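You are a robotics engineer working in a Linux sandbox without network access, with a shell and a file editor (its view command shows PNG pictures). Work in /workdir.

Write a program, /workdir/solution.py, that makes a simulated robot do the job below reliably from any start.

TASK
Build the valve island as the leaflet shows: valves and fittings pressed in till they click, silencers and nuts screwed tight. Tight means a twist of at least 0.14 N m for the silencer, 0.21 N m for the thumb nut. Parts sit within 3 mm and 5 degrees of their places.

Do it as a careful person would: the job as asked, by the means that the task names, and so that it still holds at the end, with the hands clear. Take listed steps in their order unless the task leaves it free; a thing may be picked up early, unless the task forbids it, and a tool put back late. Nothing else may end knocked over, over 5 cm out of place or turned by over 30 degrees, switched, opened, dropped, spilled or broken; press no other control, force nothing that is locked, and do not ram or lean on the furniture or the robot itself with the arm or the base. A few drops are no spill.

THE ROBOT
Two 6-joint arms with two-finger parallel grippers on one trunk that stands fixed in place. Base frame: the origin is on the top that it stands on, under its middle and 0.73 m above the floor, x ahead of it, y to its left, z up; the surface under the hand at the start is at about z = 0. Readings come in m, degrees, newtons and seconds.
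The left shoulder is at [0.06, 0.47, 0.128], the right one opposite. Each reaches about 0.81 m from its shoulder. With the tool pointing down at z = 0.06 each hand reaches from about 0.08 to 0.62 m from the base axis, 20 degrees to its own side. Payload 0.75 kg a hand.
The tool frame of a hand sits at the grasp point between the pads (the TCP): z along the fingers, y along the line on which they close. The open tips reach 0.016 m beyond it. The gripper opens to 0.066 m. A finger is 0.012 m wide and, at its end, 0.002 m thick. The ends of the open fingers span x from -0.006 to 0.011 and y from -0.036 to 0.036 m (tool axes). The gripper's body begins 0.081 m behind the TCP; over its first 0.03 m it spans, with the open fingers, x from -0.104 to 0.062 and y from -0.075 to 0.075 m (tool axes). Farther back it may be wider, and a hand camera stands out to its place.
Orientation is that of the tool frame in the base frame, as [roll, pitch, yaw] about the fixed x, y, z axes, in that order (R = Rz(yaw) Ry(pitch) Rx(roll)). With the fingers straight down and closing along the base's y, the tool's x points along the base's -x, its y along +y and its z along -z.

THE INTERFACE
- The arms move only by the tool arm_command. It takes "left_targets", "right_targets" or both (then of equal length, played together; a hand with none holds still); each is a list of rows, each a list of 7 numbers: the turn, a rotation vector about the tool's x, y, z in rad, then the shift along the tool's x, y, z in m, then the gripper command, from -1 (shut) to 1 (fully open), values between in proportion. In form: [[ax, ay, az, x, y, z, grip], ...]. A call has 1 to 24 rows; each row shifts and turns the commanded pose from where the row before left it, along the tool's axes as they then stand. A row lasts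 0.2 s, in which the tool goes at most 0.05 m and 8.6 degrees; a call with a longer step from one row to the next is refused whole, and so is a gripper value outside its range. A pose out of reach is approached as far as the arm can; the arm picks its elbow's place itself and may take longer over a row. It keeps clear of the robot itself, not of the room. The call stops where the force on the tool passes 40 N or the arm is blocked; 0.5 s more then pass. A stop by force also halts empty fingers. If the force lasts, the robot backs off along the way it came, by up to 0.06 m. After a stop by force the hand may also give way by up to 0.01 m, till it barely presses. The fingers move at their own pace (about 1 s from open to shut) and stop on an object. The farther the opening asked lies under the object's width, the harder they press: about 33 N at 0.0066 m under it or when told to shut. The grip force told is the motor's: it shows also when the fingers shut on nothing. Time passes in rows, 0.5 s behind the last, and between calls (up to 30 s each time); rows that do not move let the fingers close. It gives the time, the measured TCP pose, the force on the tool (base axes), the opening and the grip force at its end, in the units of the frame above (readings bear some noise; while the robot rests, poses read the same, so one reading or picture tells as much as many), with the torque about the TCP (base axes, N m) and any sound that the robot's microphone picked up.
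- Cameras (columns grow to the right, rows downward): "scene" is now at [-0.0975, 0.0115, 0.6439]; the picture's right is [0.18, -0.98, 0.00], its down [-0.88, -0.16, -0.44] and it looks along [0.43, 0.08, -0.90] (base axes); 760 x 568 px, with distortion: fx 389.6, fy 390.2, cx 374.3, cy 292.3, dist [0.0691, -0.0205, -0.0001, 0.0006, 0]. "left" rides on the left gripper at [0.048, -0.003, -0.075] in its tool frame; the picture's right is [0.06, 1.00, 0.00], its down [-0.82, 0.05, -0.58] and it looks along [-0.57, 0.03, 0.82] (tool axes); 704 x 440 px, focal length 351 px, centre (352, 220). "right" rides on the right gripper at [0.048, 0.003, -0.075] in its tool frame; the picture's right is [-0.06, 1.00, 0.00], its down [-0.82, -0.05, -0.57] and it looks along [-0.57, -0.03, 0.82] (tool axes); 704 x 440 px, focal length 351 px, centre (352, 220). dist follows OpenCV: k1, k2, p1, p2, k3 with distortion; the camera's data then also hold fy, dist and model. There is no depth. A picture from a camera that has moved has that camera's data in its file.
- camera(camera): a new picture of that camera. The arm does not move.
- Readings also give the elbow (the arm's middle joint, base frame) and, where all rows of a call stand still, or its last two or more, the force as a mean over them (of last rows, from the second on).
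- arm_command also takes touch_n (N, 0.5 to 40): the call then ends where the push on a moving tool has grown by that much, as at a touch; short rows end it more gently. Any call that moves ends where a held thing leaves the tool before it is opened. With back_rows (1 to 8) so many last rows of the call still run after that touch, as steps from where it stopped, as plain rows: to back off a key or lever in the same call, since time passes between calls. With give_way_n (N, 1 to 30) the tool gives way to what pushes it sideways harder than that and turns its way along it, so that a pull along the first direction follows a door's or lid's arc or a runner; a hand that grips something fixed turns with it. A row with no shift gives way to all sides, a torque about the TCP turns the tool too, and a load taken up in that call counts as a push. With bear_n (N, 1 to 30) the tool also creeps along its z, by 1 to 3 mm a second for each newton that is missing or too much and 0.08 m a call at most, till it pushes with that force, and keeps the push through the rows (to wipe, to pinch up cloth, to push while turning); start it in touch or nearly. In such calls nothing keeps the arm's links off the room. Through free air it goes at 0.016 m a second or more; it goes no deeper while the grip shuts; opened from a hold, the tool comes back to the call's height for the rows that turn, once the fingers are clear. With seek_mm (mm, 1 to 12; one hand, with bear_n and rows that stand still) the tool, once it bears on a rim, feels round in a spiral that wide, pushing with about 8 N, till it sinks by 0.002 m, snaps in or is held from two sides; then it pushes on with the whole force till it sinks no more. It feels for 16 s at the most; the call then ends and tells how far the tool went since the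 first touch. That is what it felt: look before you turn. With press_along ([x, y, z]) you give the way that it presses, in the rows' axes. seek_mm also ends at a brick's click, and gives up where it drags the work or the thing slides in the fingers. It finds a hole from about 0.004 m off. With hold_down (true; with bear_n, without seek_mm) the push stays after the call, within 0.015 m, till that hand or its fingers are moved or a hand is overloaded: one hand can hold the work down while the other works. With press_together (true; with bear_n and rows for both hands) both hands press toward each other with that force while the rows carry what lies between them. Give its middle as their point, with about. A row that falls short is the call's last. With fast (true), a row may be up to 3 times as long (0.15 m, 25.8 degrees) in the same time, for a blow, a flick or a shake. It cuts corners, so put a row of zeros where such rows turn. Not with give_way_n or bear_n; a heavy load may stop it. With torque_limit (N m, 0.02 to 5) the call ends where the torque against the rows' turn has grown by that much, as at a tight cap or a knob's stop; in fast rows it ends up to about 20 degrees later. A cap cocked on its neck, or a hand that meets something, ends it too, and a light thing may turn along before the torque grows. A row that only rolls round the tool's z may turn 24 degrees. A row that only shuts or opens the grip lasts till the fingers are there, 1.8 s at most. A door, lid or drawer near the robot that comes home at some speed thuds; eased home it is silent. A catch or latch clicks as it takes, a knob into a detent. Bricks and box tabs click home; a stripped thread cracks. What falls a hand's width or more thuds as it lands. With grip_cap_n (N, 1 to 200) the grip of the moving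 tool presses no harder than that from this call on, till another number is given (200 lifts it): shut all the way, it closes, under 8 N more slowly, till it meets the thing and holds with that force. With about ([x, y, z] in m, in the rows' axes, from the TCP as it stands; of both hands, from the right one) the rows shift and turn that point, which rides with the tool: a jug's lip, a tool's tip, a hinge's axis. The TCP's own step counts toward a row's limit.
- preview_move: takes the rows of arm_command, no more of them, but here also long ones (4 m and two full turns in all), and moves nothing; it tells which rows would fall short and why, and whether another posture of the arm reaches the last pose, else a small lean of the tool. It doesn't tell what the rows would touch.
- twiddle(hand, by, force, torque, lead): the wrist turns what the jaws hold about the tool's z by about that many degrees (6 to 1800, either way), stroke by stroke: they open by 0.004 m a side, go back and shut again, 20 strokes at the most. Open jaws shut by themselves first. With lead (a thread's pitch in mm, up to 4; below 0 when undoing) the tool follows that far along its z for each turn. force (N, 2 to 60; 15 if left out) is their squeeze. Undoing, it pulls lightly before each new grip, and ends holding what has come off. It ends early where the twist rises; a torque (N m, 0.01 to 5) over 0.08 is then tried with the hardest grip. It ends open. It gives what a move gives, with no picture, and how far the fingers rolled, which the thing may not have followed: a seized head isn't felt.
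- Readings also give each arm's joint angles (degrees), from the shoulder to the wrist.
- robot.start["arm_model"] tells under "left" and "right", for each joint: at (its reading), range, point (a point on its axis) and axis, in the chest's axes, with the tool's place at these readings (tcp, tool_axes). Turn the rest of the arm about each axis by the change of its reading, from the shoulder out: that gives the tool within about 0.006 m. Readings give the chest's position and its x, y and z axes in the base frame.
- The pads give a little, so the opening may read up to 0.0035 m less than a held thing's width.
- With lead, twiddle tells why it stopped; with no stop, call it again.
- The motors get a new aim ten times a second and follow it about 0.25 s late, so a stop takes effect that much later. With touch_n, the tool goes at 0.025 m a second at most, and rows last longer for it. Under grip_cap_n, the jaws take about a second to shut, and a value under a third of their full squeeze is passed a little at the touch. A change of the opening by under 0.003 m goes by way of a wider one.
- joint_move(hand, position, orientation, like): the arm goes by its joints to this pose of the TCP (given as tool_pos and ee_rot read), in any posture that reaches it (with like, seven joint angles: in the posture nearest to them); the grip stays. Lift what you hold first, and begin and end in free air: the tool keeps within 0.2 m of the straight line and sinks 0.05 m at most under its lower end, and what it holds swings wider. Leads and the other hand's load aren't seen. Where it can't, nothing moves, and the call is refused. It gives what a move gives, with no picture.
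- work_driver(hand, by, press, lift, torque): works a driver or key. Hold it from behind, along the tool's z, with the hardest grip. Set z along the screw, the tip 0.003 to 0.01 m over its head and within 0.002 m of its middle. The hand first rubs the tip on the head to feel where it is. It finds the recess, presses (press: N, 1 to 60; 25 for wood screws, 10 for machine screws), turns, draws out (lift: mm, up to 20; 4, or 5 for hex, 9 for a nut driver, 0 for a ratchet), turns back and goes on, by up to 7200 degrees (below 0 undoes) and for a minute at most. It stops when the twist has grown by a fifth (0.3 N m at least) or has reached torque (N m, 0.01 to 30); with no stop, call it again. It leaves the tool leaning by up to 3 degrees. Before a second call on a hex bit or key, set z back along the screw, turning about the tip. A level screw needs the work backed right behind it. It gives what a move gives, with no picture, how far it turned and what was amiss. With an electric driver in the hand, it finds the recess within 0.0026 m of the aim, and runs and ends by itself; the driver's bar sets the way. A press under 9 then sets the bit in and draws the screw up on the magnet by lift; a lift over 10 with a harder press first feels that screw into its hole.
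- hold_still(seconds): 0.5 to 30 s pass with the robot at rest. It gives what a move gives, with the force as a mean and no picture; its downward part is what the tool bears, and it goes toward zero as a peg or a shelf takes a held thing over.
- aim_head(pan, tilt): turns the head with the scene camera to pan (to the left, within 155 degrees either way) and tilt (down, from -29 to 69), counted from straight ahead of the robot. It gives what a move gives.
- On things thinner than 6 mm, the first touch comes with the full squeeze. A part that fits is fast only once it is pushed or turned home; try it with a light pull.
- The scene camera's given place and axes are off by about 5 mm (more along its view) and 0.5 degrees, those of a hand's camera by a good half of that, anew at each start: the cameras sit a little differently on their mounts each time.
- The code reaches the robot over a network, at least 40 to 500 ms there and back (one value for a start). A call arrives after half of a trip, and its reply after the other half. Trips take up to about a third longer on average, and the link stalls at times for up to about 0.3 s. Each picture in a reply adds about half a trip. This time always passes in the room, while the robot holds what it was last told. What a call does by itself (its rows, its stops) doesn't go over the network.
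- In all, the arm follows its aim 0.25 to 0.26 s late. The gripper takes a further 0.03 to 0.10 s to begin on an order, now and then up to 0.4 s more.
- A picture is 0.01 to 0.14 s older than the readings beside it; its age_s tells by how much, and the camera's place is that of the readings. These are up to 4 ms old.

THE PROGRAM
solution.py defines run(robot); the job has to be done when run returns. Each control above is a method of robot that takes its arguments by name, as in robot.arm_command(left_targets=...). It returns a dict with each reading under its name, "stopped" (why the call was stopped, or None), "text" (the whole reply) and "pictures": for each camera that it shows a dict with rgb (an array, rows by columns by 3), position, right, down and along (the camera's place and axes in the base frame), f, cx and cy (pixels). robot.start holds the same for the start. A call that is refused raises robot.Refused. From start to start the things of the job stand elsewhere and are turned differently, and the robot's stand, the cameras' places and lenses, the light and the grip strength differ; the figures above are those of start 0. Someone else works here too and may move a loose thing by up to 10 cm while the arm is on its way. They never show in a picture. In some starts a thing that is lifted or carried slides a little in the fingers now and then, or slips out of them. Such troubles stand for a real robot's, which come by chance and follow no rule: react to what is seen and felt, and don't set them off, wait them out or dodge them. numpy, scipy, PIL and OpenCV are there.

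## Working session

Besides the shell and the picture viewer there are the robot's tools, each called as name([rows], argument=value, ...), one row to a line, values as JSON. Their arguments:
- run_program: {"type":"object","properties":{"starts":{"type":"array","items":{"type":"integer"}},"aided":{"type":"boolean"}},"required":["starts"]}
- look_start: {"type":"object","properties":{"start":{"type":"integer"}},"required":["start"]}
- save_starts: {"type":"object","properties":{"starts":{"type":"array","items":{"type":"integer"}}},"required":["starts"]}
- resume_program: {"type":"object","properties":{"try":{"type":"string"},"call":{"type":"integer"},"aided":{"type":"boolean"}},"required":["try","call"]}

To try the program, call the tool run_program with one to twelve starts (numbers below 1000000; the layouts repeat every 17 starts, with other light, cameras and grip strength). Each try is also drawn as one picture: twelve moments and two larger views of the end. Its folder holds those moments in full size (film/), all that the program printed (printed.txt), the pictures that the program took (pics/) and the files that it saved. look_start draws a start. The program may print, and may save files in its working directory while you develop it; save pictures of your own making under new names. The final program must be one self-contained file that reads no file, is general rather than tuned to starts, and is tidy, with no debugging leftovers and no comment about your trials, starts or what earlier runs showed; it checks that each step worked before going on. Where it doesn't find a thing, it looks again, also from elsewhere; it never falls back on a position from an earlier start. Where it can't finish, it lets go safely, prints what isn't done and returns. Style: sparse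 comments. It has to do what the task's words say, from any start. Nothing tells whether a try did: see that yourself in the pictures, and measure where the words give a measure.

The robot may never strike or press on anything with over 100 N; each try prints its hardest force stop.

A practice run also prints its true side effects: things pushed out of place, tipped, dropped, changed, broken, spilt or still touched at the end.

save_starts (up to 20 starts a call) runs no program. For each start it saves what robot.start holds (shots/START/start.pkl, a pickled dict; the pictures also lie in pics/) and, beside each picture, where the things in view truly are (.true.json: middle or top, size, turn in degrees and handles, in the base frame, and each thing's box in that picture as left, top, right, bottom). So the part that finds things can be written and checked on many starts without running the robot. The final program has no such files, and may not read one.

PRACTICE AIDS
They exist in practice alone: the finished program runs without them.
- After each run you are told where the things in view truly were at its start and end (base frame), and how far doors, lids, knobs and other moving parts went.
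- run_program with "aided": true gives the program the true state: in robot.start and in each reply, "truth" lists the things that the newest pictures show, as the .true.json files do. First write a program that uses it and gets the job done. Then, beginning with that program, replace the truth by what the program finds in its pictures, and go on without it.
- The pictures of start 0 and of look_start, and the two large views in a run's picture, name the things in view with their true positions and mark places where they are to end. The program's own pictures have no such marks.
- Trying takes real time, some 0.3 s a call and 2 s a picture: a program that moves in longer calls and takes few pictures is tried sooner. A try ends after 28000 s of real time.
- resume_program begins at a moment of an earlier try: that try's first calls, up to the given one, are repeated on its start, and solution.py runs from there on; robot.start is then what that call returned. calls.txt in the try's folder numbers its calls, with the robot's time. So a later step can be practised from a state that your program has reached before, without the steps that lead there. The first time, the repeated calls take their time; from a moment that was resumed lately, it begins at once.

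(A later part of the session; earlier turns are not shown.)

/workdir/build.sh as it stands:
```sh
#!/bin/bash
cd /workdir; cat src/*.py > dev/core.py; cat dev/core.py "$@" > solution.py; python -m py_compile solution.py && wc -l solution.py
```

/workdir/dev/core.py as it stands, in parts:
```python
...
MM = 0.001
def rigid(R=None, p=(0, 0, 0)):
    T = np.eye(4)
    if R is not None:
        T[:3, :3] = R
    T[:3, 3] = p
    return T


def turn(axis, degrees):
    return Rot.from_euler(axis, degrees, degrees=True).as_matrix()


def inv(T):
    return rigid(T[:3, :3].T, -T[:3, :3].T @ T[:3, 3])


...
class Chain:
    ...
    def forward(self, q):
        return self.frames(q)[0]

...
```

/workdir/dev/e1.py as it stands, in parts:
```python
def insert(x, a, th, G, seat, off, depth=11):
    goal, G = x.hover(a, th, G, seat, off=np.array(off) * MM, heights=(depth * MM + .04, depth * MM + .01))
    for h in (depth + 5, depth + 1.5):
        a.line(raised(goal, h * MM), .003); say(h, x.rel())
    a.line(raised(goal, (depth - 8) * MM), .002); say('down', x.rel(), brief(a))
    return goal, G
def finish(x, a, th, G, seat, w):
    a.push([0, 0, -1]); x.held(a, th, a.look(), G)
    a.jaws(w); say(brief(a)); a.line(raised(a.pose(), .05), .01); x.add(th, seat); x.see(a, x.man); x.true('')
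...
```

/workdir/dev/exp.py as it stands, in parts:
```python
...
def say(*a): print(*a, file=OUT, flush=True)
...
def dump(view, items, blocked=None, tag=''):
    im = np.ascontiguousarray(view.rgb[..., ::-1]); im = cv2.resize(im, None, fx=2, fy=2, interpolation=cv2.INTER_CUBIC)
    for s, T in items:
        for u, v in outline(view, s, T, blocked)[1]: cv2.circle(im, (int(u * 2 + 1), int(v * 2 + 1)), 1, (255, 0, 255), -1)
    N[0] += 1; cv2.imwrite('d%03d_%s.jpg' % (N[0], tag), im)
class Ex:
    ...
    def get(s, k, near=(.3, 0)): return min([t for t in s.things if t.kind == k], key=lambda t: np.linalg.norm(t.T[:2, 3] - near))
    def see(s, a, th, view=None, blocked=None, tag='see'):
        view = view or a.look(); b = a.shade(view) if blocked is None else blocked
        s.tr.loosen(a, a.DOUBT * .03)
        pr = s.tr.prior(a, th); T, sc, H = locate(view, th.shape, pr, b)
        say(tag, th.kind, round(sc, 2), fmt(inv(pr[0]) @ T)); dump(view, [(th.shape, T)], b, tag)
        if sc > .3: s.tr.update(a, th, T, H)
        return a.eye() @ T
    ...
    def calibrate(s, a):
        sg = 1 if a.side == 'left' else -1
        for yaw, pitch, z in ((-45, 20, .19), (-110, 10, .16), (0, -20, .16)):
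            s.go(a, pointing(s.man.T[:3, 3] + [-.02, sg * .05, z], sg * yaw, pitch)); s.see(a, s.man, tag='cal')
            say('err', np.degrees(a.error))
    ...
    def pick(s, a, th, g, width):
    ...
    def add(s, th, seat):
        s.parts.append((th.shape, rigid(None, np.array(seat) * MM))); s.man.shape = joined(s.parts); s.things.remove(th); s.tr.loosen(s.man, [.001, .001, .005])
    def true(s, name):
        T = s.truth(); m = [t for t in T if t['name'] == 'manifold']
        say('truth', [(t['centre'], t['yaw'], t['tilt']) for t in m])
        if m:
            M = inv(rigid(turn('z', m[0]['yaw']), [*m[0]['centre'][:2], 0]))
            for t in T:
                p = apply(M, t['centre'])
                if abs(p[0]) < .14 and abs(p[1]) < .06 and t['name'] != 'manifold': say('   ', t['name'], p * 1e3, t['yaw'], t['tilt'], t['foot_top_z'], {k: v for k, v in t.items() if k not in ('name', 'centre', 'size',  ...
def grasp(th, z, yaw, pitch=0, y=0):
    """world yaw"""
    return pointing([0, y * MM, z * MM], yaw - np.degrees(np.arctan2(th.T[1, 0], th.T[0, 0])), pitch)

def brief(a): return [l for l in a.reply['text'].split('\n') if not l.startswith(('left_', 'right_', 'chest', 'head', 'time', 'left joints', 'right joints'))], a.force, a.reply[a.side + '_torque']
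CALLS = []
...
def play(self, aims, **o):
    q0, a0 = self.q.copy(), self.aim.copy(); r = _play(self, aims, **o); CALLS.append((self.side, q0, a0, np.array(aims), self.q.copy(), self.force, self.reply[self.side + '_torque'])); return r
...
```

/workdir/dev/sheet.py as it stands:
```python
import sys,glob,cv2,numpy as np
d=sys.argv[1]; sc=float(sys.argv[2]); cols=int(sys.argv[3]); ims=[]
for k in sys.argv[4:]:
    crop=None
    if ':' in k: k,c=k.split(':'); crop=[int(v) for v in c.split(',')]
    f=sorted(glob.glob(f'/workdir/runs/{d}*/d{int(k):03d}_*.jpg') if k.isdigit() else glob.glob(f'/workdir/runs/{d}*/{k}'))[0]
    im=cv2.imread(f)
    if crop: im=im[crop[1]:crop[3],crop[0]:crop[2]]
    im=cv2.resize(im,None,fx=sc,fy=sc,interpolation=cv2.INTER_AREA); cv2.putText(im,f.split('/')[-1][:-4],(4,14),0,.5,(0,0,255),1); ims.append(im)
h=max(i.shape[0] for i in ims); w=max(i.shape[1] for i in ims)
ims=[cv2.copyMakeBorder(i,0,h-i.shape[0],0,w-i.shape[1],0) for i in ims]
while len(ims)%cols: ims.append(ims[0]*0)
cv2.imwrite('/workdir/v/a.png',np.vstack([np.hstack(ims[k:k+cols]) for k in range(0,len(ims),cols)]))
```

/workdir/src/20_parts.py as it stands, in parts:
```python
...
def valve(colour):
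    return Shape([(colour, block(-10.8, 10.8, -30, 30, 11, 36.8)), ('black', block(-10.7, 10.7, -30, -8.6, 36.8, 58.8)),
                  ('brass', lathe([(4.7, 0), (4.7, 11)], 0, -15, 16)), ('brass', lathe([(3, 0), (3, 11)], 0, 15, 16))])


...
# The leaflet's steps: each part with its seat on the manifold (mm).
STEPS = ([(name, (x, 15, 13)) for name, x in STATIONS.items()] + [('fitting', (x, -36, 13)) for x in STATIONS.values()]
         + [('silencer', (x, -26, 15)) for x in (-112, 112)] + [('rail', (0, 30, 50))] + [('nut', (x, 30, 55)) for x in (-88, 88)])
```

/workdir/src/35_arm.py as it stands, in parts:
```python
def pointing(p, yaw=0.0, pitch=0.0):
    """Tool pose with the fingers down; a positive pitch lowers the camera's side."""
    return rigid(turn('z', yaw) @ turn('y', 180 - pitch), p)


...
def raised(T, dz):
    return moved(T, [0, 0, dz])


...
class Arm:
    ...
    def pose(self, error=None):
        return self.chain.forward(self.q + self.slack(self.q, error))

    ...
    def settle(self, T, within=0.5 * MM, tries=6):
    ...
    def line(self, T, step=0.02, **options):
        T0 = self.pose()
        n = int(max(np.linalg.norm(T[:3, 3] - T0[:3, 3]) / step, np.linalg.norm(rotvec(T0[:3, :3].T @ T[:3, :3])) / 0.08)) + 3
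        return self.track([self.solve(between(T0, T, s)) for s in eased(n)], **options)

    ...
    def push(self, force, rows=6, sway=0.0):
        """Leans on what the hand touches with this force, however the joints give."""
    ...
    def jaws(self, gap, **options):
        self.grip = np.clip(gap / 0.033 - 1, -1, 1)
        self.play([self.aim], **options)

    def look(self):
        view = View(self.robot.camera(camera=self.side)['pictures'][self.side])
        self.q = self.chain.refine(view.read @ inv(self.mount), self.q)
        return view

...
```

View /workdir/v/a.png

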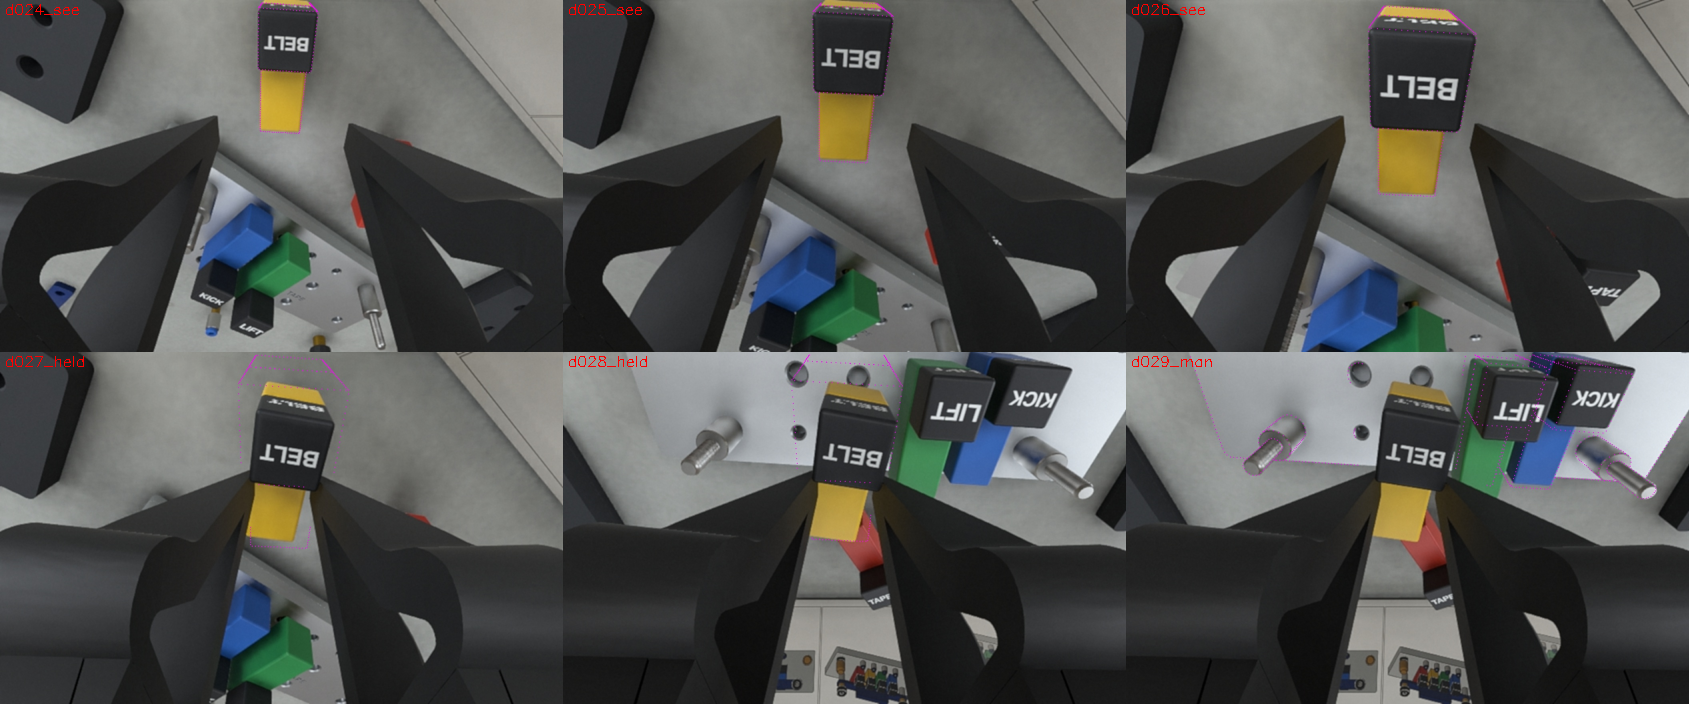

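```bash
cd /workdir; sed -i 's/0, -15, 16/0, -14.3, 16/; s/0, 15, 16)/0, 15.7, 16)/; s/(name, (x, 15, 13))/(name, (x, 14.2, 13))/' src/20_parts.py
python - <<'E'
s=open('dev/e1.py').read(); s=s[:s.index('def run')]
s+='''
def tz(a): return np.array(a.reply[a.side + '_torque']) @ a.chain.forward(a.q)[:3, 2]
def roll(a, deg, step=24, **o):
    n = int(np.ceil(abs(deg) / step)); return a.play([a.aim + np.radians([0, 0, 0, 0, 0, deg * (i + 1) / n]) for i in range(n)], **o)
def screw(x, a, th, G, goal, w, strokes):
    total = 0; tight = False
    for k in range(strokes):
        while a.q[5] < np.radians(130):
            q0 = a.q[5]; roll(a, 20 if tight else 46, 23); total += np.degrees(a.q[5] - q0); t1 = tz(a)
            say('  roll %.0f t %.2f lag %.2f gap %.1f' % (total, t1, np.degrees(a.aim[5] - a.q[5]), a.gap * 1e3), x.rel()[3:], brief(a)[:2])
            tight = tight or t1 > .2
        z = x.rel()[5]; P = a.pose()
        a.play([a.aim + s * (a.q - a.aim) for s in (.5, 1, 1)]); a.jaws(w + .008)
        roll(a, -130 - np.degrees(a.q[5]), 23); say(' back %.2f' % tz(a), x.rel()[3:])
        P = a.pose(); P[:2, 3] = (goal @ G)[:2, 3]; P[:3, :3] = pointing([0, 0, 0], np.degrees(np.arctan2(P[0, 1] * -1, P[1, 1])))[:3, :3]; a.settle(P, 1 * MM)
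        a.jaws(0); x.true('')
        if tight: break
def run(robot):
    x = Ex(robot)
    try:
        if x.man.T[1, 3] > 0:
            a = x.arms['left']; x.calibrate(a)
            for kind, seat, off in (('kick', (-48, 14.2, 13), (0, 0, 0)), ('lift', (-16, 14.2, 13), (1.5, 0, 0))):
                th = x.get(kind); g = pointing([0, 0, .033], 180, 0) @ rigid(None, [-.002, 0, 0])
                G = x.pick(a, th, g, .06); goal, G = insert(x, a, th, G, seat, off)
                for f, sw in ((3, 0), (3, 2), (8, 0), (13, 0), (18, 0)):
                    a.push([0, 0, -f], sway=sw); say(f, sw, x.rel(), brief(a))
                    if 'snap' in a.reply['text']: break
                finish(x, a, th, G, seat, .066)
            th = x.get('rail'); g = pointing([.010, 0, .026], 0, 0); seat = (0, 30, 50)
            G = x.pick(a, th, g, .012); goal, G = insert(x, a, th, G, seat, (0, 0, 0), 26)
            a.line(raised(goal, 0), .004); say('down', x.rel(), brief(a))
            a.push([0, 0, -2]); say(x.rel(), brief(a))
            finish(x, a, th, G, seat, .02)
            kind, seat, z, depth, w, n = 'nut', (-88, 30, 55), 33, 21, .028, 13
            th = x.get(kind, (.1, .1))
        else:
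            a = x.arms['right']; x.calibrate(a)
            kind, seat, z, depth, w, n = 'silencer', (112, -26, 15), 43, 9, .024, 9
            th = x.get(kind, (.3, -.3))
        G = x.pick(a, th, grasp(th, z, 180), .027)
        G = G @ rigid(turn('z', np.degrees(np.arctan2(*(inv(G)[[1, 0], 0]))) + 90))
        goal, G = insert(x, a, th, G, seat, (0, 0, 0), depth)
        a.line(raised(goal, .004), .003); a.push([0, 0, -2]); say(x.rel(), brief(a)); x.true('')
        screw(x, a, th, G, goal, w, n)
        dump(a.look(), [], None, 'tw'); a.jaws(w + .008)
        a.line(raised(a.pose(), .05), .01); x.add(th, seat); x.see(a, x.man); x.true('')
    finally:
        pickle.dump(CALLS, open('calls.pkl', 'wb'))
'''
open('dev/e1.py','w').write(s)
E
./build.sh dev/exp.py dev/e1.py
```

```text
742 solution.py
```

run_program(starts=[0,13], aided=true)

```text
start 0: the program ran to its end; ended at 467 s after 337 calls; force stops 0; side effects: none; picture: runs/011_start0/film.png
truly, at the start (base frame, m): manifold middle [0.271, 0.07, 0.038], turned -95.0 degrees; clamp rail middle [0.141, 0.251, 0.015], turned -113.0 degrees; kick valve middle [0.444, 0.191, 0.03], turned 28.0 degrees; lift valve middle [0.243, 0.377, 0.03], turned -45.0 degrees; belt valve middle [0.391, 0.016, 0.03], turned 30.0 degrees; tape valve middle [0.205, 0.455, 0.03], turned 31.0 degrees; tube fitting middle [0.363, 0.085, 0.016], turned 114.0 degrees; tube fitting middle [0.067, -0.063, 0.016], turned 29.0 degrees; tube fitting middle [0.42, -0.042, 0.016], turned 76.0 degrees; tube fitting middle [0.176, -0.151, 0.016], turned -72.0 degrees; silencer middle [0.271, -0.283, 0.026], turned 130.0 degrees; silencer middle [0.242, -0.146, 0.026], turned -66.0 degrees; thumb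 nut middle [0.198, -0.273, 0.014], turned -90.0 degrees; thumb nut middle [0.119, 0.046, 0.014], turned -33.0 degrees; fittings rack middle [0.333, -0.246, 0.01], turned -93.0 degrees; leaflet middle [0.605, 0.012, 0.133], turned -86.0 degrees
truly, at the end (base frame, m): manifold middle [0.284, 0.049, 0.038], turned -103.0 degrees; clamp rail middle [0.313, 0.044, 0.065], turned -103.0 degrees; kick valve middle [0.308, 0.093, 0.043], turned -103.0 degrees; lift valve middle [0.301, 0.027, 0.035], turned -161.0 degrees; belt valve middle [0.391, 0.016, 0.03], turned 30.0 degrees; tape valve middle [0.205, 0.455, 0.03], turned 31.0 degrees; tube fitting middle [0.067, -0.063, 0.016], turned 29.0 degrees; tube fitting middle [0.42, -0.042, 0.016], turned 76.0 degrees; tube fitting middle [0.176, -0.151, 0.016], turned -72.0 degrees; silencer middle [0.271, -0.283, 0.026], turned 130.0 degrees; silencer middle [0.242, -0.146, 0.026], turned -66.0 degrees; thumb nut middle [0.198, -0.273, 0.014], turned -90.0 degrees; thumb nut middle [0.333, 0.128, 0.069], turned -16.0 degrees; valve rack middle [0.34, 0.33, 0.01], turned -90.0 degrees; safety goggles middle [0.6, -0.5, 0.037], turned -78.0 degrees; leaflet middle [0.605, 0.012, 0.133], turned -86.0 degrees

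start 13: the program ran to its end; ended at 255 s after 160 calls; force stops 0; side effects: none; picture: runs/011_start13/film.png
truly, at the start (base frame, m): manifold middle [0.258, -0.053, 0.038], turned -86.0 degrees; clamp rail middle [0.223, 0.328, 0.015], turned 84.0 degrees; kick valve middle [0.181, 0.17, 0.03], turned -97.0 degrees; lift valve middle [0.461, 0.172, 0.03], turned 56.0 degrees; belt valve middle [0.42, 0.27, 0.03], turned -7.0 degrees; tape valve middle [0.426, -0.033, 0.03], turned 34.0 degrees; tube fitting middle [0.408, -0.218, 0.016], turned 102.0 degrees; tube fitting middle [0.44, -0.153, 0.016], turned 71.0 degrees; tube fitting middle [0.176, -0.324, 0.016], turned -173.0 degrees; tube fitting middle [0.155, -0.264, 0.016], turned 130.0 degrees; silencer middle [0.123, -0.308, 0.026], turned 95.0 degrees; silencer middle [0.274, -0.333, 0.026], turned 17.0 degrees; thumb nut middle [0.157, -0.031, 0.014], turned -4.0 degrees; thumb nut middle [0.431, -0.421, 0.014], turned -26.0 degrees; fittings rack middle [0.34, -0.34, 0.01], turned -90.0 degrees; valve rack middle [0.34, 0.23, 0.01], turned -90.0 degrees
truly, at the end (base frame, m): manifold middle [0.259, -0.054, 0.038], turned -86.0 degrees; clamp rail middle [0.223, 0.328, 0.015], turned 84.0 degrees; kick valve middle [0.181, 0.17, 0.03], turned -97.0 degrees; lift valve middle [0.461, 0.172, 0.03], turned 56.0 degrees; belt valve middle [0.42, 0.27, 0.03], turned -7.0 degrees; tape valve middle [0.426, -0.033, 0.03], turned 34.0 degrees; tube fitting middle [0.408, -0.218, 0.016], turned 102.0 degrees; tube fitting middle [0.44, -0.153, 0.016], turned 71.0 degrees; tube fitting middle [0.176, -0.324, 0.016], turned -173.0 degrees; tube fitting middle [0.155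, -0.264, 0.016], turned 130.0 degrees; silencer middle [0.123, -0.308, 0.026], turned 95.0 degrees; silencer middle [0.242, -0.168, 0.041], turned -158.0 degrees; thumb nut middle [0.157, -0.031, 0.014], turned -4.0 degrees; fittings rack middle [0.34, -0.34, 0.01], turned -90.0 degrees; leaflet middle [0.616, -0.101, 0.133], turned -95.0 degrees; valve rack middle [0.34, 0.23, 0.01], turned -90.0 degrees
```

```bash
cd /workdir; cat runs/011_start0/out.txt | grep -v "^see\|^cal\|^err\|^man\|^at\|^sett\|^truth" | awk '!s[$0]++' | sed 's/array//g'| cut -c1-200;  cat runs/011_start13/out.txt | grep -v "^see\|^cal\|^err\|^man\|^at\|^sett\|^truth"| sed 's/array//g'| cut -c1-200
```

```text
held 0.77 [-0.42  0.78 -0.4  -0.5   0.09 -0.5 ] gap 0.0591
held 0.73 [-0.38 -0.22  0.01 -0.02  0.08  0.3 ] gap 0.0591
rel [-0.3   0.1   0.24  3.21  0.08 51.53]
held 0.72 [ 0.04 -0.04 -0.05  0.05 -0.02 -0.12] gap 0.0591
rel [ 0.39 -0.63  0.21  2.36  0.96 21.36]
16 [ 0.09 -0.12  0.2  -0.31 -0.82 15.99]
12.5 [ 0.09  0.08  0.1  -0.49  0.28 13.53]
down [-0.24 -0.02  0.14 -0.81 -0.22  7.37] ([], ([-1.8,  2.8, 13.3]), [0.26, 0.12, 0.03])
3 0 [-0.16 -0.13  0.02 -0.89 -0.7   6.86] ([], ([-1.2,  1.1, 12.1]), [-0.01, 0.08, 0.08])
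3 2 [-0.26 -0.04  0.08 -0.67 -1.07  2.26] ([], ([-0.5, -0.8,  9.3]), [0.03, 0.12, 0.13])
8 0 [-0.37  0.15 -0.04 -0.88 -0.85 -1.93] (['heard: snap'], ([-0.7,  0.3, 13.8]), [-0.02, 0.06, 0.16])
held 0.67 [ 0.03 -0.04 -0.02 -0.    0.02 -0.04] gap 0.0591
([], ([ 0.4, -0.2,  9.1]), [0.1, 0.31, -0.05])
    kick valve [-47.39  13.92  43.  ] -95.0 1 [0.013, 0.072] {}
held 0.77 [-0.08  0.28 -0.08  0.05  0.11 -0.05] gap 0.0591
held 0.32 [ 0.18  0.02 -0.13  1.9   1.62  1.71] gap 0.0591
rel [ 0.4   0.05  0.01  2.7  -1.38 47.41]
held 0.29 [-0.01  1.79  0.26  2.63  0.63  2.76] gap 0.0591
rel [-0.28 -1.99 -0.24  2.23 -0.63 17.28]
16 [ 0.04 -0.34 -0.15  0.32  0.9  18.16]
12.5 [ 0.45 -0.18 -0.08  0.14  0.97 15.92]
down [ 0.43 -0.58  0.1   0.87  1.16 15.71] ([], ([-2.1,  3.3, 24.5]), [0.44, 0.11, -0.02])
3 0 [ 0.53 -0.78  0.09  1.78  1.55 15.82] ([], ([-2.2,  3.6, 26.3]), [0.35, 0.33, -0.07])
3 2 [ 0.61 -1.29  0.26  3.63  2.38 15.93] ([], ([-0.2,  0. , 26. ]), [0.18, 0.37, -0.06])
8 0 [ 0.71 -1.39  0.25  3.9   2.54 15.74] ([], ([-2.1,  4.6, 29.1]), [0.19, 0.35, -0.12])
13 0 [ 0.99 -1.5   0.03  4.59  2.93 14.98] ([], ([-1.2,  0.3, 34.2]), [0.25, 0.34, -0.15])
18 0 [ 1.39 -1.52 -0.18  5.35  3.41 14.74] ([], ([-2.3,  2.7, 37.4]), [0.24, 0.36, -0.19])
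held 0.28 [-0.03 -1.15 -0.21 -0.48 -0.21  0.88] gap 0.0591
([], ([-0.5, -0.2,  2.9]), [0.05, 0.0, 0.01])
    lift valve [19.09 22.75 35.  ] -30.0 90 [0.024, 0.046] {}
held 0.83 [-0.25 -0.16  0.26  0.82  0.03  0.04] gap 0.0112
held 0.76 [-0.14 -1.19  0.05  0.39 -0.03  1.81] gap 0.0112
rel [-0.14 -1.15 -0.39  0.95  0.09 61.06]
held 0.79 [ 0.02 -0.01  0.03 -0.11 -0.    0.11] gap 0.0112
rel [ 0.05  0.13  0.27 -1.28  1.59 35.07]
31 [ 0.02 -0.05 -0.3   0.54 -0.89 31.15]
27.5 [ 0.11 -0.27 -0.04  1.03 -0.61 28.09]
down [ 0.12 -0.09  0.08  0.67  0.26 19.95] ([], ([-0.1,  0.1,  0.7]), [0.03, 0.09, 0.03])
down [ 0.08  0.08 -0.1  -0.47  0.18  1.11] ([], ([ 0.5, -0.5,  0.6]), [0.04, 0.08, 0.07])
[-0.13 -0.02 -0.02 -0.81 -0.4  -0.75] ([], ([-1.8,  3.2,  1.7]), [-0.37, -0.02, -0.02])
held 0.74 [-0.01 -0.32  0.    0.13 -0.01 -0.05] gap 0.0112
([], ([0. , 1. , 0.7]), [-0.1, 0.03, 0.03])
    clamp rail [-0.71 31.06 65.  ] -95.0 0 [0.05, 0.08] {}
    lift valve [19.09 22.75 35.  ] -156.0 90 [0.024, 0.046] {}
held 0.69 [-0.19 -0.7  -0.    0.69  0.08  0.46] gap 0.0264
held 0.64 [-0.13 -0.87 -0.01  0.38 -0.01  3.54] gap 0.0264
rel [ 0.71 -0.59  0.    0.86 -1.7  58.98]
held 0.64 [-0.15 -0.06 -0.   -0.1  -0.04  0.26] gap 0.0264
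rel [-0.25  0.05  0.   -0.27  0.41 31.05]
26 [-0.09  0.27 -0.09 -0.82  1.35 25.35]
22.5 [ 0.   -0.04 -0.02  0.01  0.19 23.02]
down [ 0.58 -0.1  -0.14  0.27  0.93 13.7 ] ([], ([ 1.8, -0.4,  2.7]), [0.07, -0.07, -0.03])
[ 0.05 -0.39  0.02  0.23  0.71  6.67] ([], ([0.4, 0.8, 9.1]), [0.04, -0.1, -0.03])
    clamp rail [-0.62 30.06 65.  ] -94.0 0 [0.05, 0.08] {}
    lift valve [19.09 22.75 35.  ] -145.0 90 [0.024, 0.046] {}
    thumb nut [-87.99  30.45  77.  ] 140.0 0 [0.064, 0.091] {}
  roll 45 t -0.08 lag 1.13 gap 26.4 [2.08 0.15 6.54] ([], ([ 1. , -1.7,  7.7]))
  roll 91 t -0.08 lag 1.43 gap 26.4 [ 3.01 -1.64  6.34] ([], ([-0.8, -1.7,  7.5]))
  roll 137 t -0.08 lag 1.31 gap 26.4 [ 2.32 -4.07  6.08] ([], ([ 0.9, -0.2, 11.9]))
  roll 183 t -0.12 lag 1.00 gap 26.4 [ 0.21 -4.67  5.91] ([], ([ 1.3, -0.9, 13. ]))
 back 0.04 [-0.68 -4.09  5.38]
    clamp rail [-0.62 30.06 65.  ] -95.0 0 [0.05, 0.08] {}
    kick valve [-47.39  13.92  43.  ] -95.0 0 [0.013, 0.072] {}
    lift valve [19.09 22.75 35.  ] -179.0 90 [0.024, 0.046] {}
    thumb nut [-87.99  30.45  76.  ] -43.0 0 [0.063, 0.09] {}
  roll 228 t -0.09 lag 0.73 gap 26.4 [-1.    0.15  6.12] ([], ([-2.5,  0. , -1.6]))
  roll 274 t -0.13 lag 0.75 gap 26.2 [0.51 0.83 5.91] ([], ([-0.7, -2.7, -2.1]))
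  roll 321 t -0.09 lag 0.17 gap 26.4 [ 1.69 -0.1   5.77] ([], ([-1.2, -0.2, -2.6]))
  roll 366 t -0.11 lag 0.92 gap 26.4 [ 1.82 -1.25  5.79] ([], ([-1.7,  0. , -2.4]))
  roll 412 t -0.14 lag 0.78 gap 26.4 [ 1.36 -1.89  5.7 ] ([], ([-1.1, -0.1, -3.5]))
  roll 458 t -0.12 lag 0.96 gap 26.4 [ 0.11 -2.25  5.52] ([], ([-1.5,  0.9, -2.7]))
 back 0.08 [-1.07 -1.53  5.45]
    lift valve [19.09 22.75 35.  ] -175.0 90 [0.024, 0.046] {}
    thumb nut [-88.08  31.44  75.  ] 43.0 0 [0.062, 0.089] {}
  roll 503 t -0.10 lag 0.62 gap 26.4 [-0.14 -0.06  7.11] ([], ([-1.3,  0.4,  1.9]))
  roll 549 t -0.13 lag 0.82 gap 26.4 [0.55 0.14 6.92] ([], ([-2.8,  1.6,  0.4]))
  roll 595 t -0.12 lag 0.71 gap 26.4 [1.06 0.05 6.75] ([], ([-1.9,  1.5, -0.3]))
  roll 641 t -0.10 lag 0.62 gap 26.4 [ 1.17 -0.23  6.78] ([], ([-1.7,  2. ,  0.2]))
  roll 687 t -0.09 lag 0.69 gap 26.4 [ 0.99 -0.64  6.69] ([], ([-1.8,  0. , -0.3]))
  roll 733 t -0.09 lag 0.57 gap 26.4 [ 0.72 -0.95  6.27] ([], ([-1.3,  0.1, -0.6]))
 back 0.05 [0.26 1.14 6.66]
    clamp rail [-1.71 30.97 65.  ] -95.0 0 [0.05, 0.08] {}
    kick valve [-48.48  14.83  43.  ] -95.0 0 [0.013, 0.072] {}
    lift valve [18.09 22.66 35.  ] -46.0 90 [0.024, 0.046] {}
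    thumb nut [-89.07  31.36  75.  ] 127.0 0 [0.061, 0.088] {}
  roll 778 t -0.11 lag 0.96 gap 26.4 [-0.44  0.51  6.24] ([], ([ 2.1, -2.9, -0.5]))
  roll 825 t -0.16 lag 0.71 gap 26.4 [0.43 0.98 5.96] ([], ([ 3.9, -5.4,  0.4]))
  roll 870 t -0.11 lag 1.11 gap 26.4 [ 1.06 -0.8   5.94] ([], ([ 1. , -3.5, -0.2]))
  roll 916 t -0.09 lag 0.87 gap 26.4 [ 1.41 -1.91  5.74] ([], ([ 1.4, -1.4, -1. ]))
  roll 963 t -0.12 lag 0.68 gap 26.4 [ 0.97 -2.98  5.65] ([], ([-0.2, -1.8, -0.3]))
  roll 1009 t -0.13 lag 0.68 gap 26.4 [-0.17 -3.32  5.47] ([], ([ 1.6, -3.3, -0.4]))
 back 0.05 [-0.79 -2.36  5.65]
    kick valve [-48.39  13.84  43.  ] -95.0 0 [0.013, 0.072] {}
    lift valve [19.09 22.75 35.  ] -173.0 90 [0.024, 0.046] {}
    thumb nut [-87.99  30.45  74.  ] -143.0 0 [0.06, 0.087] {}
  roll 1054 t -0.09 lag 0.91 gap 26.2 [ 0.26 -0.25  7.09] ([], ([ 1.9, -1.8,  0.6]))
  roll 1100 t -0.12 lag 0.64 gap 26.2 [0.67 0.6  6.89] ([], ([ 0.4, -0.5,  0. ]))
  roll 1146 t -0.12 lag 0.89 gap 26.2 [0.28 0.79 6.71] ([], ([-0.3,  1.3, -1.8]))
  roll 1192 t -0.09 lag 0.71 gap 26.2 [0.19 0.42 6.61] ([], ([ 1.7,  0.3, -1.1]))
  roll 1238 t -0.14 lag 0.73 gap 26.2 [ 0.19 -0.44  6.5 ] ([], ([-0.3,  0.6, -2.8]))
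  roll 1284 t -0.06 lag 0.48 gap 26.2 [ 0.39 -0.94  6.5 ] ([], ([-0.4,  0.3, -2.7]))
 back 0.08 [-0.96 -0.2   6.49]
    clamp rail [-1.62 29.97 65.  ] -94.0 0 [0.05, 0.08] {}
    thumb nut [-87.99  30.45  73.  ] -58.0 0 [0.059, 0.086] {}
  roll 1329 t -0.12 lag 0.97 gap 26.2 [-1.   -0.46  6.52] ([], ([-0.5,  0.1,  0.5]))
  roll 1375 t -0.06 lag 0.73 gap 26.2 [-0.46 -0.1   6.29] ([], ([-1.7,  1.4, -0.1]))
  roll 1421 t -0.08 lag 0.78 gap 26.2 [ 0.3  -0.29  6.2 ] ([], ([-1.2,  0.4,  0.5]))
  roll 1467 t -0.09 lag 0.66 gap 26.2 [ 0.73 -1.22  6.  ] ([], ([-0.3,  0.2,  0.8]))
  roll 1513 t -0.09 lag 0.97 gap 26.2 [ 0.37 -1.93  5.92] ([], ([-1.7,  0.3,  0. ]))
  roll 1559 t -0.08 lag 0.89 gap 26.2 [-0.41 -2.3   5.72] ([], ([0. , 0.2, 0.3]))
 back 0.08 [-1.26 -1.75  5.78]
    lift valve [19.09 22.75 35.  ] -178.0 90 [0.024, 0.046] {}
    thumb nut [-87.99  30.45  72.  ] 27.0 0 [0.058, 0.085] {}
  roll 1604 t -0.08 lag 1.20 gap 26.4 [-0.64 -0.56  6.18] ([], ([-5.2,  3. , -0.3]))
  roll 1651 t -0.08 lag 0.83 gap 26.4 [-0.25 -0.08  5.99] ([], ([-3.5,  5. ,  1.1]))
  roll 1696 t -0.13 lag 0.87 gap 26.4 [ 0.25 -0.23  5.8 ] ([], ([-4.2,  2.9,  0.3]))
  roll 1743 t -0.09 lag 0.50 gap 26.2 [ 0.6  -0.68  5.6 ] ([], ([-4.4,  4.2, -0.1]))
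  roll 1788 t -0.08 lag 0.98 gap 26.2 [ 0.53 -0.95  5.31] ([], ([-4. ,  1.4, -0.2]))
  roll 1835 t -0.05 lag 0.86 gap 26.2 [-0.01 -1.34  5.1 ] ([], ([-4.4,  3.2,  0.2]))
 back 0.14 [-1.17 -0.05  5.21]
    lift valve [19.09 22.75 35.  ] -150.0 90 [0.024, 0.046] {}
    thumb nut [-87.99  30.45  71.  ] 112.0 0 [0.057, 0.084] {}
  roll 1880 t -0.07 lag 1.10 gap 26.6 [-0.87  0.13  5.1 ] ([], ([ 1.1, -1.1, -0.5]))
  roll 1926 t -0.10 lag 0.80 gap 26.6 [-0.06  0.22  5.18] ([], ([-0.4, -1.1,  0.1]))
  roll 1971 t -0.10 lag 1.27 gap 26.6 [ 0.55 -0.    5.09] ([], ([-1.1,  0.5, -0.8]))
  roll 2018 t -0.07 lag 1.10 gap 26.6 [ 0.88 -0.71  5.01] ([], ([-0.7,  1.5,  0. ]))
  roll 2063 t -0.06 lag 1.25 gap 26.6 [ 0.65 -1.46  4.92] ([], ([ 0.7, -0.8, -0.2]))
  roll 2110 t -0.09 lag 0.87 gap 26.4 [-0.12 -1.82  4.72] ([], ([-0.4, -1.2,  0.1]))
 back 0.08 [-0.59 -0.43  5.  ]
    lift valve [19.09 22.75 35.  ] -165.0 90 [0.024, 0.046] {}
    thumb nut [-87.99  30.45  70.  ] -163.0 0 [0.056, 0.083] {}
  roll 2154 t -0.09 lag 1.07 gap 26.6 [-0.72 -0.36  4.5 ] ([], ([-0.4,  0.5, -0.2]))
  roll 2201 t -0.06 lag 0.74 gap 26.6 [-0.4  -0.26  4.59] ([], ([-2.1,  2. ,  0.9]))
  roll 2246 t -0.08 lag 1.05 gap 26.6 [-0.01 -0.23  4.42] ([], ([ 0.5, -0.8,  0.5]))
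  roll 2292 t -0.30 lag 1.02 gap 26.6 [ 0.07 -0.7   4.11] ([], ([ 0.7, -0.6,  0.8]))
  roll 2338 t -0.37 lag 1.61 gap 26.2 [-1.7   1.38  4.23] ([], ([ 2. , -1.7, -0.5]))
  roll 2384 t 0.04 lag 0.00 gap 0.0 [-2.75  6.26  5.63] (['stopped in row 2 (left hand): the held thing left the tool; the commanded pose is now the measured one'], ([ 2.2, -2. ,  0.4]))
 back 0.08 [-6.2   6.88  4.75]
    clamp rail [-1.8  30.21 65.  ] -101.0 0 [0.05, 0.081] {}
    kick valve [-48.56  13.99  43.  ] -101.0 0 [0.013, 0.072] {}
    lift valve [17.18 21.68 35.  ] -160.0 90 [0.024, 0.046] {}
    thumb nut [-88.29  29.7   69.  ] -14.0 0 [0.056, 0.083] {}
  roll 2429 t -0.07 lag 0.58 gap 0.0 [-0.29  0.81  5.16] ([], ([-0.5, -0.1, -2.2]))
  roll 2476 t -0.08 lag 0.36 gap 0.0 [0.56 0.84 5.44] ([], ([-1.9,  1.7, -2.7]))
  roll 2521 t -0.04 lag 0.50 gap 0.0 [2.1  0.7  5.95] ([], ([-0.2,  0.9, -1.3]))
  roll 2567 t -0.04 lag 0.63 gap 0.0 [2.22 0.32 6.17] ([], ([-1.6,  1.2, -2.4]))
  roll 2613 t -0.10 lag 0.56 gap 0.0 [ 2.2  -0.44  6.26] ([], ([ 0.3,  0.6, -2.4]))
  roll 2659 t -0.09 lag 0.49 gap 0.0 [ 1.29 -0.21  6.57] ([], ([-0.1,  0.1, -0.9]))
 back 0.06 [ 2.53 -6.36  5.59]
    clamp rail [-1.35 30.38 65.  ] -102.0 0 [0.05, 0.081] {}
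    kick valve [-48.03  14.33  43.  ] -102.0 0 [0.013, 0.072] {}
    lift valve [17.78 22.18 35.  ] -160.0 90 [0.024, 0.046] {}
    thumb nut [-88.44  31.3   69.  ] -16.0 0 [0.056, 0.083] {}
  roll 2705 t -0.05 lag 0.45 gap 0.0 [-2.06 -0.62  4.38] ([], ([ 1.5, -2.9, -0.8]))
  roll 2751 t -0.07 lag 0.85 gap 0.0 [-1.27 -0.8   4.36] ([], ([ 1.3, -2.2, -0.4]))
  roll 2797 t -0.10 lag 0.22 gap 0.0 [-0.37 -0.83  4.46] ([], ([ 2.3, -3.2,  0.3]))
  roll 2843 t -0.02 lag 0.58 gap 0.0 [-0.41 -1.43  4.49] ([], ([ 1.7, -2. , -0.4]))
  roll 2889 t -0.07 lag 0.63 gap 0.0 [-0.4  -2.47  4.59] ([], ([ 3.4, -2.6, -0.5]))
  roll 2935 t -0.09 lag 0.55 gap 0.0 [-1.8  -3.02  4.4 ] ([], ([ 0.3, -0.1, -1.7]))
 back 0.05 [-1.81 -3.49  4.58]
  roll 2980 t -0.09 lag 0.82 gap 0.0 [-0.93  3.01  4.3 ] ([], ([ 0.9, -1.6, -1.5]))
  roll 3026 t -0.07 lag 0.50 gap 0.0 [0.07 2.9  4.88] ([], ([-0.8, -0.9, -3.2]))
  roll 3072 t -0.07 lag 0.68 gap 0.0 [0.81 3.52 4.92] ([], ([-0.8,  0.9, -1.5]))
  roll 3118 t -0.08 lag 0.62 gap 0.0 [0.94 2.37 5.11] ([], ([ 0.7, -0.9, -2.3]))
  roll 3164 t -0.06 lag 0.83 gap 0.0 [0.46 2.23 5.22] ([], ([ 0.7, -0.7, -1.4]))
  roll 3210 t -0.06 lag 0.53 gap 0.0 [-0.33  1.66  5.71] ([], ([-0.3,  0. , -1.7]))
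 back 0.04 [ 3.2  -3.64  5.27]
    clamp rail [-1.65 29.38 65.  ] -103.0 0 [0.05, 0.081] {}
    kick valve [-48.27  13.49  43.  ] -103.0 0 [0.013, 0.072] {}
    lift valve [17.61 21.51 35.  ] -161.0 90 [0.024, 0.046] {}
    thumb nut [-88.    29.97  69.  ] -16.0 0 [0.056, 0.083] {}
  roll 3256 t -0.04 lag 0.54 gap 0.0 [-3.   -0.36  2.9 ] ([], ([ 1.7, -1.3,  0.6]))
  roll 3301 t -0.05 lag 0.72 gap 0.0 [-2.21 -1.14  2.76] ([], ([ 0.7, -1.9, -0.6]))
  roll 3347 t -0.09 lag 0.80 gap 0.0 [-1.86 -1.29  2.68] ([], ([ 0.9, -1.5, -0.3]))
  roll 3393 t -0.11 lag 0.97 gap 0.0 [-1.27 -2.02  2.71] ([], ([ 1.4, -1.7,  0.7]))
  roll 3439 t -0.09 lag 0.84 gap 0.0 [-1.08 -2.83  2.71] ([], ([ 0.2, -1.5, -0.1]))
  roll 3486 t -0.07 lag 0.52 gap 0.0 [-2.39 -3.92  2.71] ([], ([-0.3, -0.5, -0.5]))
 back 0.07 [-4.53 -3.97  2.33]
held 0.7 [ 0.84 -0.1  -0.   -0.53  0.22  0.21] gap 0.0226
held 0.76 [-0.01  0.05 -0.    0.   -0.03  0.05] gap 0.0226
rel [-0.24 -0.22 -0.    0.89 -1.64 47.63]
held 0.78 [ 0.   -0.01 -0.01 -0.01  0.02  0.07] gap 0.0226
rel [-0.21 -0.24 -0.    0.71  0.08 18.23]
14 [-0.02 -0.06  0.04 -0.9   1.49 12.85]
10.5 [ 0.17 -0.05  0.05  0.49  0.41 10.89]
down [-0.02  0.05  0.36 -0.45 -0.31  4.51] ([], ([-0.9,  0.1, 12.4]), [-0.29, 0.09, -0.01])
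[ 0.07  0.26 -0.34 -0.58 -0.14  4.43] ([], ([-0.5, -0.3, 13.9]), [-0.22, 0.1, -0.04])
    silencer [112.47 -25.91  46.  ] -158.0 0 [0.02, 0.071] {}
  roll 45 t -0.07 lag 0.62 gap 22.6 [ 0.47 -1.11  3.93] ([], ([-2.1, -2.7, 15.7]))
  roll 91 t -0.13 lag 0.69 gap 22.6 [ 0.55 -2.45  3.63] ([], ([-4. , -5. , 13.8]))
 back 0.05 [-1.59  0.47  2.78]
    silencer [112.47 -25.91  46.  ] 110.0 0 [0.02, 0.071] {}
  roll 136 t -0.08 lag 0.71 gap 22.6 [ 0.19 -0.63  3.95] ([], ([ 0.4, -0.8, -0.6]))
  roll 182 t -0.10 lag 0.64 gap 22.6 [ 1.43 -0.67  3.74] ([], ([-1.2, -3.3,  0.3]))
  roll 228 t -0.09 lag 0.82 gap 22.6 [ 1.42 -2.18  3.54] ([], ([-0.3, -0.5, -0.1]))
  roll 274 t -0.07 lag 0.73 gap 22.6 [ 0.57 -2.41  3.46] ([], ([ 0.5, -1.5,  0.7]))
  roll 320 t -0.09 lag 0.69 gap 22.6 [-0.89 -2.29  3.56] ([], ([ 0. ,  2. , -1.5]))
  roll 367 t -0.06 lag 0.38 gap 22.6 [-1.85 -3.04  3.56] ([], ([ 0.3, -1.2, -0.2]))
 back 0.10 [-2.59 -2.33  3.36]
    silencer [111.4  -26.84  45.  ] -166.0 0 [0.019, 0.07] {}
  roll 412 t -0.08 lag 0.74 gap 22.6 [1.31 0.45 3.55] ([], ([-2.2, -5.1,  0.3]))
  roll 457 t -0.10 lag 1.13 gap 22.6 [2.21 0.28 3.44] ([], ([-1. , -3.9,  0.4]))
  roll 503 t -0.10 lag 1.25 gap 22.6 [ 1.75 -0.4   3.05] ([], ([ 0.2, -1. , -0.4]))
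  roll 550 t -0.13 lag 0.99 gap 22.6 [-0.27 -0.67  3.34] ([], ([ 0.1, -0.3, -0.9]))
  roll 596 t -0.05 lag 0.87 gap 22.6 [-2.13 -1.33  3.26] ([], ([ 0.1,  3.9, -1.4]))
  roll 642 t -0.07 lag 0.46 gap 22.6 [-3.13 -1.42  3.27] ([], ([-0.2,  2.5, -0.9]))
 back 0.08 [-2.36 -1.83  2.96]
    silencer [111.47 -25.84  44.  ] -81.0 0 [0.018, 0.069] {}
  roll 688 t -0.08 lag 0.66 gap 22.6 [0.34 0.32 1.37] ([], ([-2.2, -1.8,  0.4]))
  roll 733 t -0.07 lag 1.08 gap 22.6 [ 1.29 -0.37  1.46] ([], ([-1.9, -0.8,  0.4]))
  roll 779 t -0.14 lag 0.82 gap 22.6 [ 1.7  -1.67  1.36] ([], ([-1.8, -0.3,  1.3]))
  roll 825 t -0.13 lag 0.91 gap 22.6 [ 0.74 -2.41  0.97] ([], ([-0.7,  4.4,  3.8]))
  roll 871 t -0.10 lag 1.03 gap 22.6 [-0.39 -2.44  0.98] ([], ([-0.7,  1.8,  0.5]))
  roll 917 t -0.06 lag 0.82 gap 22.6 [-1.01 -2.21  0.78] ([], ([0.9, 3.6, 0.2]))
 back 0.06 [-0.35 -2.33  0.58]
    silencer [112.54 -24.91  43.  ] 4.0 0 [0.017, 0.068] {}
  roll 963 t -0.05 lag 0.68 gap 22.6 [ 1.39  0.59 -0.54] ([], ([-3.2, -5.9,  0.5]))
  roll 1008 t -0.14 lag 1.20 gap 22.6 [ 2.91 -1.01 -0.86] ([], ([-4.7, -7.9,  4.9]))
  roll 1055 t -0.11 lag 0.30 gap 22.6 [ 2.64 -2.46 -0.86] ([], ([-5.1, -3.7,  3.3]))
  roll 1101 t -0.10 lag 0.72 gap 22.6 [ 1.2  -3.27 -1.05] ([], ([-5.7, -2.8,  0.8]))
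  roll 1147 t -0.06 lag 0.84 gap 22.6 [-0.61 -3.02 -1.23] ([], ([-3.6, -0.9, -0.5]))
  roll 1193 t -0.06 lag 0.87 gap 22.6 [-1.8  -1.39 -1.33] ([], ([-2.6, -1.6,  0. ]))
 back 0.06 [-1.75 -1.56 -1.34]
    silencer [112.47 -25.91  42.  ] 88.0 0 [0.016, 0.067] {}
  roll 1238 t -0.10 lag 0.88 gap 22.6 [ 0.17 -0.12 -0.93] ([], ([-0.3, -0.2, -0.6]))
  roll 1284 t -0.12 lag 0.72 gap 22.6 [ 0.98  0.31 -0.93] ([], ([-0.5,  0.2, -0.1]))
  roll 1330 t -0.11 lag 0.64 gap 22.6 [ 1.35 -0.03 -0.94] ([], ([ 1.7,  2.4, -1.4]))
  roll 1376 t -0.15 lag 0.49 gap 22.6 [ 1.22 -0.5  -0.93] ([], ([ 0. ,  1.3, -0.2]))
  roll 1422 t -0.23 lag 0.96 gap 22.6 [ 0.73 -0.62 -1.13] ([], ([-0.2,  0.3, -1.7]))
  roll 1468 t -0.34 lag 1.06 gap 22.9 [ 1.23 -0.99 -0.93] ([], ([-0.4,  0.8, -0.8]))
 back 0.06 [ 1.9  -0.3  -0.64]
    silencer [112.54 -24.91  41.  ] -158.0 0 [0.015, 0.066] {}
  roll 1513 t -0.32 lag 0.81 gap 22.9 [ 0.68  1.11 -0.83] ([], ([0.9, 0. , 0.9]))
  roll 1559 t -0.40 lag 0.83 gap 22.9 [ 0.19  0.22 -0.83] ([], ([0.8, 0.7, 0. ]))
  roll 1604 t -0.37 lag 1.06 gap 22.9 [ 1.08  0.05 -0.72] ([], ([ 0.5, -1.1, -0.1]))
  roll 1651 t -0.33 lag 0.90 gap 22.9 [ 1.32  0.23 -0.71] ([], ([-0.7, -3.3,  1.7]))
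  roll 1697 t -0.35 lag 0.72 gap 22.9 [ 1.25 -0.8  -0.62] ([], ([0.7, 1.1, 0.1]))
  roll 1743 t -0.33 lag 0.74 gap 22.9 [ 0.23 -1.08 -0.52] ([], ([ 0.7, -0.8,  0.3]))
 back 0.02 [-0.09 -0.18 -0.33]
    silencer [112.54 -24.91  41.  ] -158.0 0 [0.015, 0.066] {}
  roll 1787 t -0.35 lag 0.74 gap 22.9 [ 0.55  0.64 -0.23] ([], ([-0.2,  1.2,  0.3]))
  roll 1833 t -0.35 lag 0.65 gap 22.9 [-0.95  0.24 -0.22] ([], ([2.9, 1.1, 0.8]))
  roll 1879 t -0.38 lag 0.50 gap 22.9 [ 1.24  0.62 -0.22] ([], ([ 0.6,  1.3, -0.6]))
  roll 1925 t -0.37 lag 0.96 gap 22.9 [ 1.56 -0.01 -0.22] ([], ([0.5, 0.3, 0.2]))
  roll 1971 t -0.40 lag 0.79 gap 22.9 [ 1.58 -0.58 -0.32] ([], ([ 0.8, -0.8,  0.2]))
  roll 2017 t -0.37 lag 0.84 gap 22.9 [-0.04 -1.05 -0.22] ([], ([-0.2,  0.7,  0.8]))
 back 0.05 [-0.58 -0.73 -0.13]
    silencer [112.54 -24.91  41.  ] -158.0 0 [0.015, 0.066] {}
  roll 2062 t -0.35 lag 0.71 gap 22.9 [0.25 0.2  0.08] ([], ([ 1.1, -1. ,  0.3]))
  roll 2107 t -0.39 lag 1.01 gap 22.9 [-0.89  0.36 -0.03] ([], ([0.7, 0.8, 0.1]))
  roll 2154 t -0.36 lag 0.72 gap 22.9 [ 0.4   0.91 -0.11] ([], ([ 0.9, -0.6,  0.4]))
  roll 2200 t -0.35 lag 0.59 gap 22.9 [ 1.28  0.65 -0.11] ([], ([1. , 0. , 0.2]))
  roll 2246 t -0.35 lag 0.55 gap 22.9 [ 1.79 -0.39 -0.11] ([], ([-1.2, -2. ,  0.2]))
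  roll 2291 t -0.37 lag 1.04 gap 22.9 [-0.3  -1.13 -0.22] ([], ([0.7, 0.9, 0.4]))
 back 0.02 [ 0.63 -0.85 -0.14]
    silencer [112.54 -24.91  41.  ] -158.0 0 [0.015, 0.066] {}
    silencer [112.54 -24.91  41.  ] -158.0 0 [0.015, 0.066] {}
```

```bash
cd /workdir; python dev/sheet.py 011_start0 .4 3 11 17 18 20 29 39
```

```text
(no output)
```

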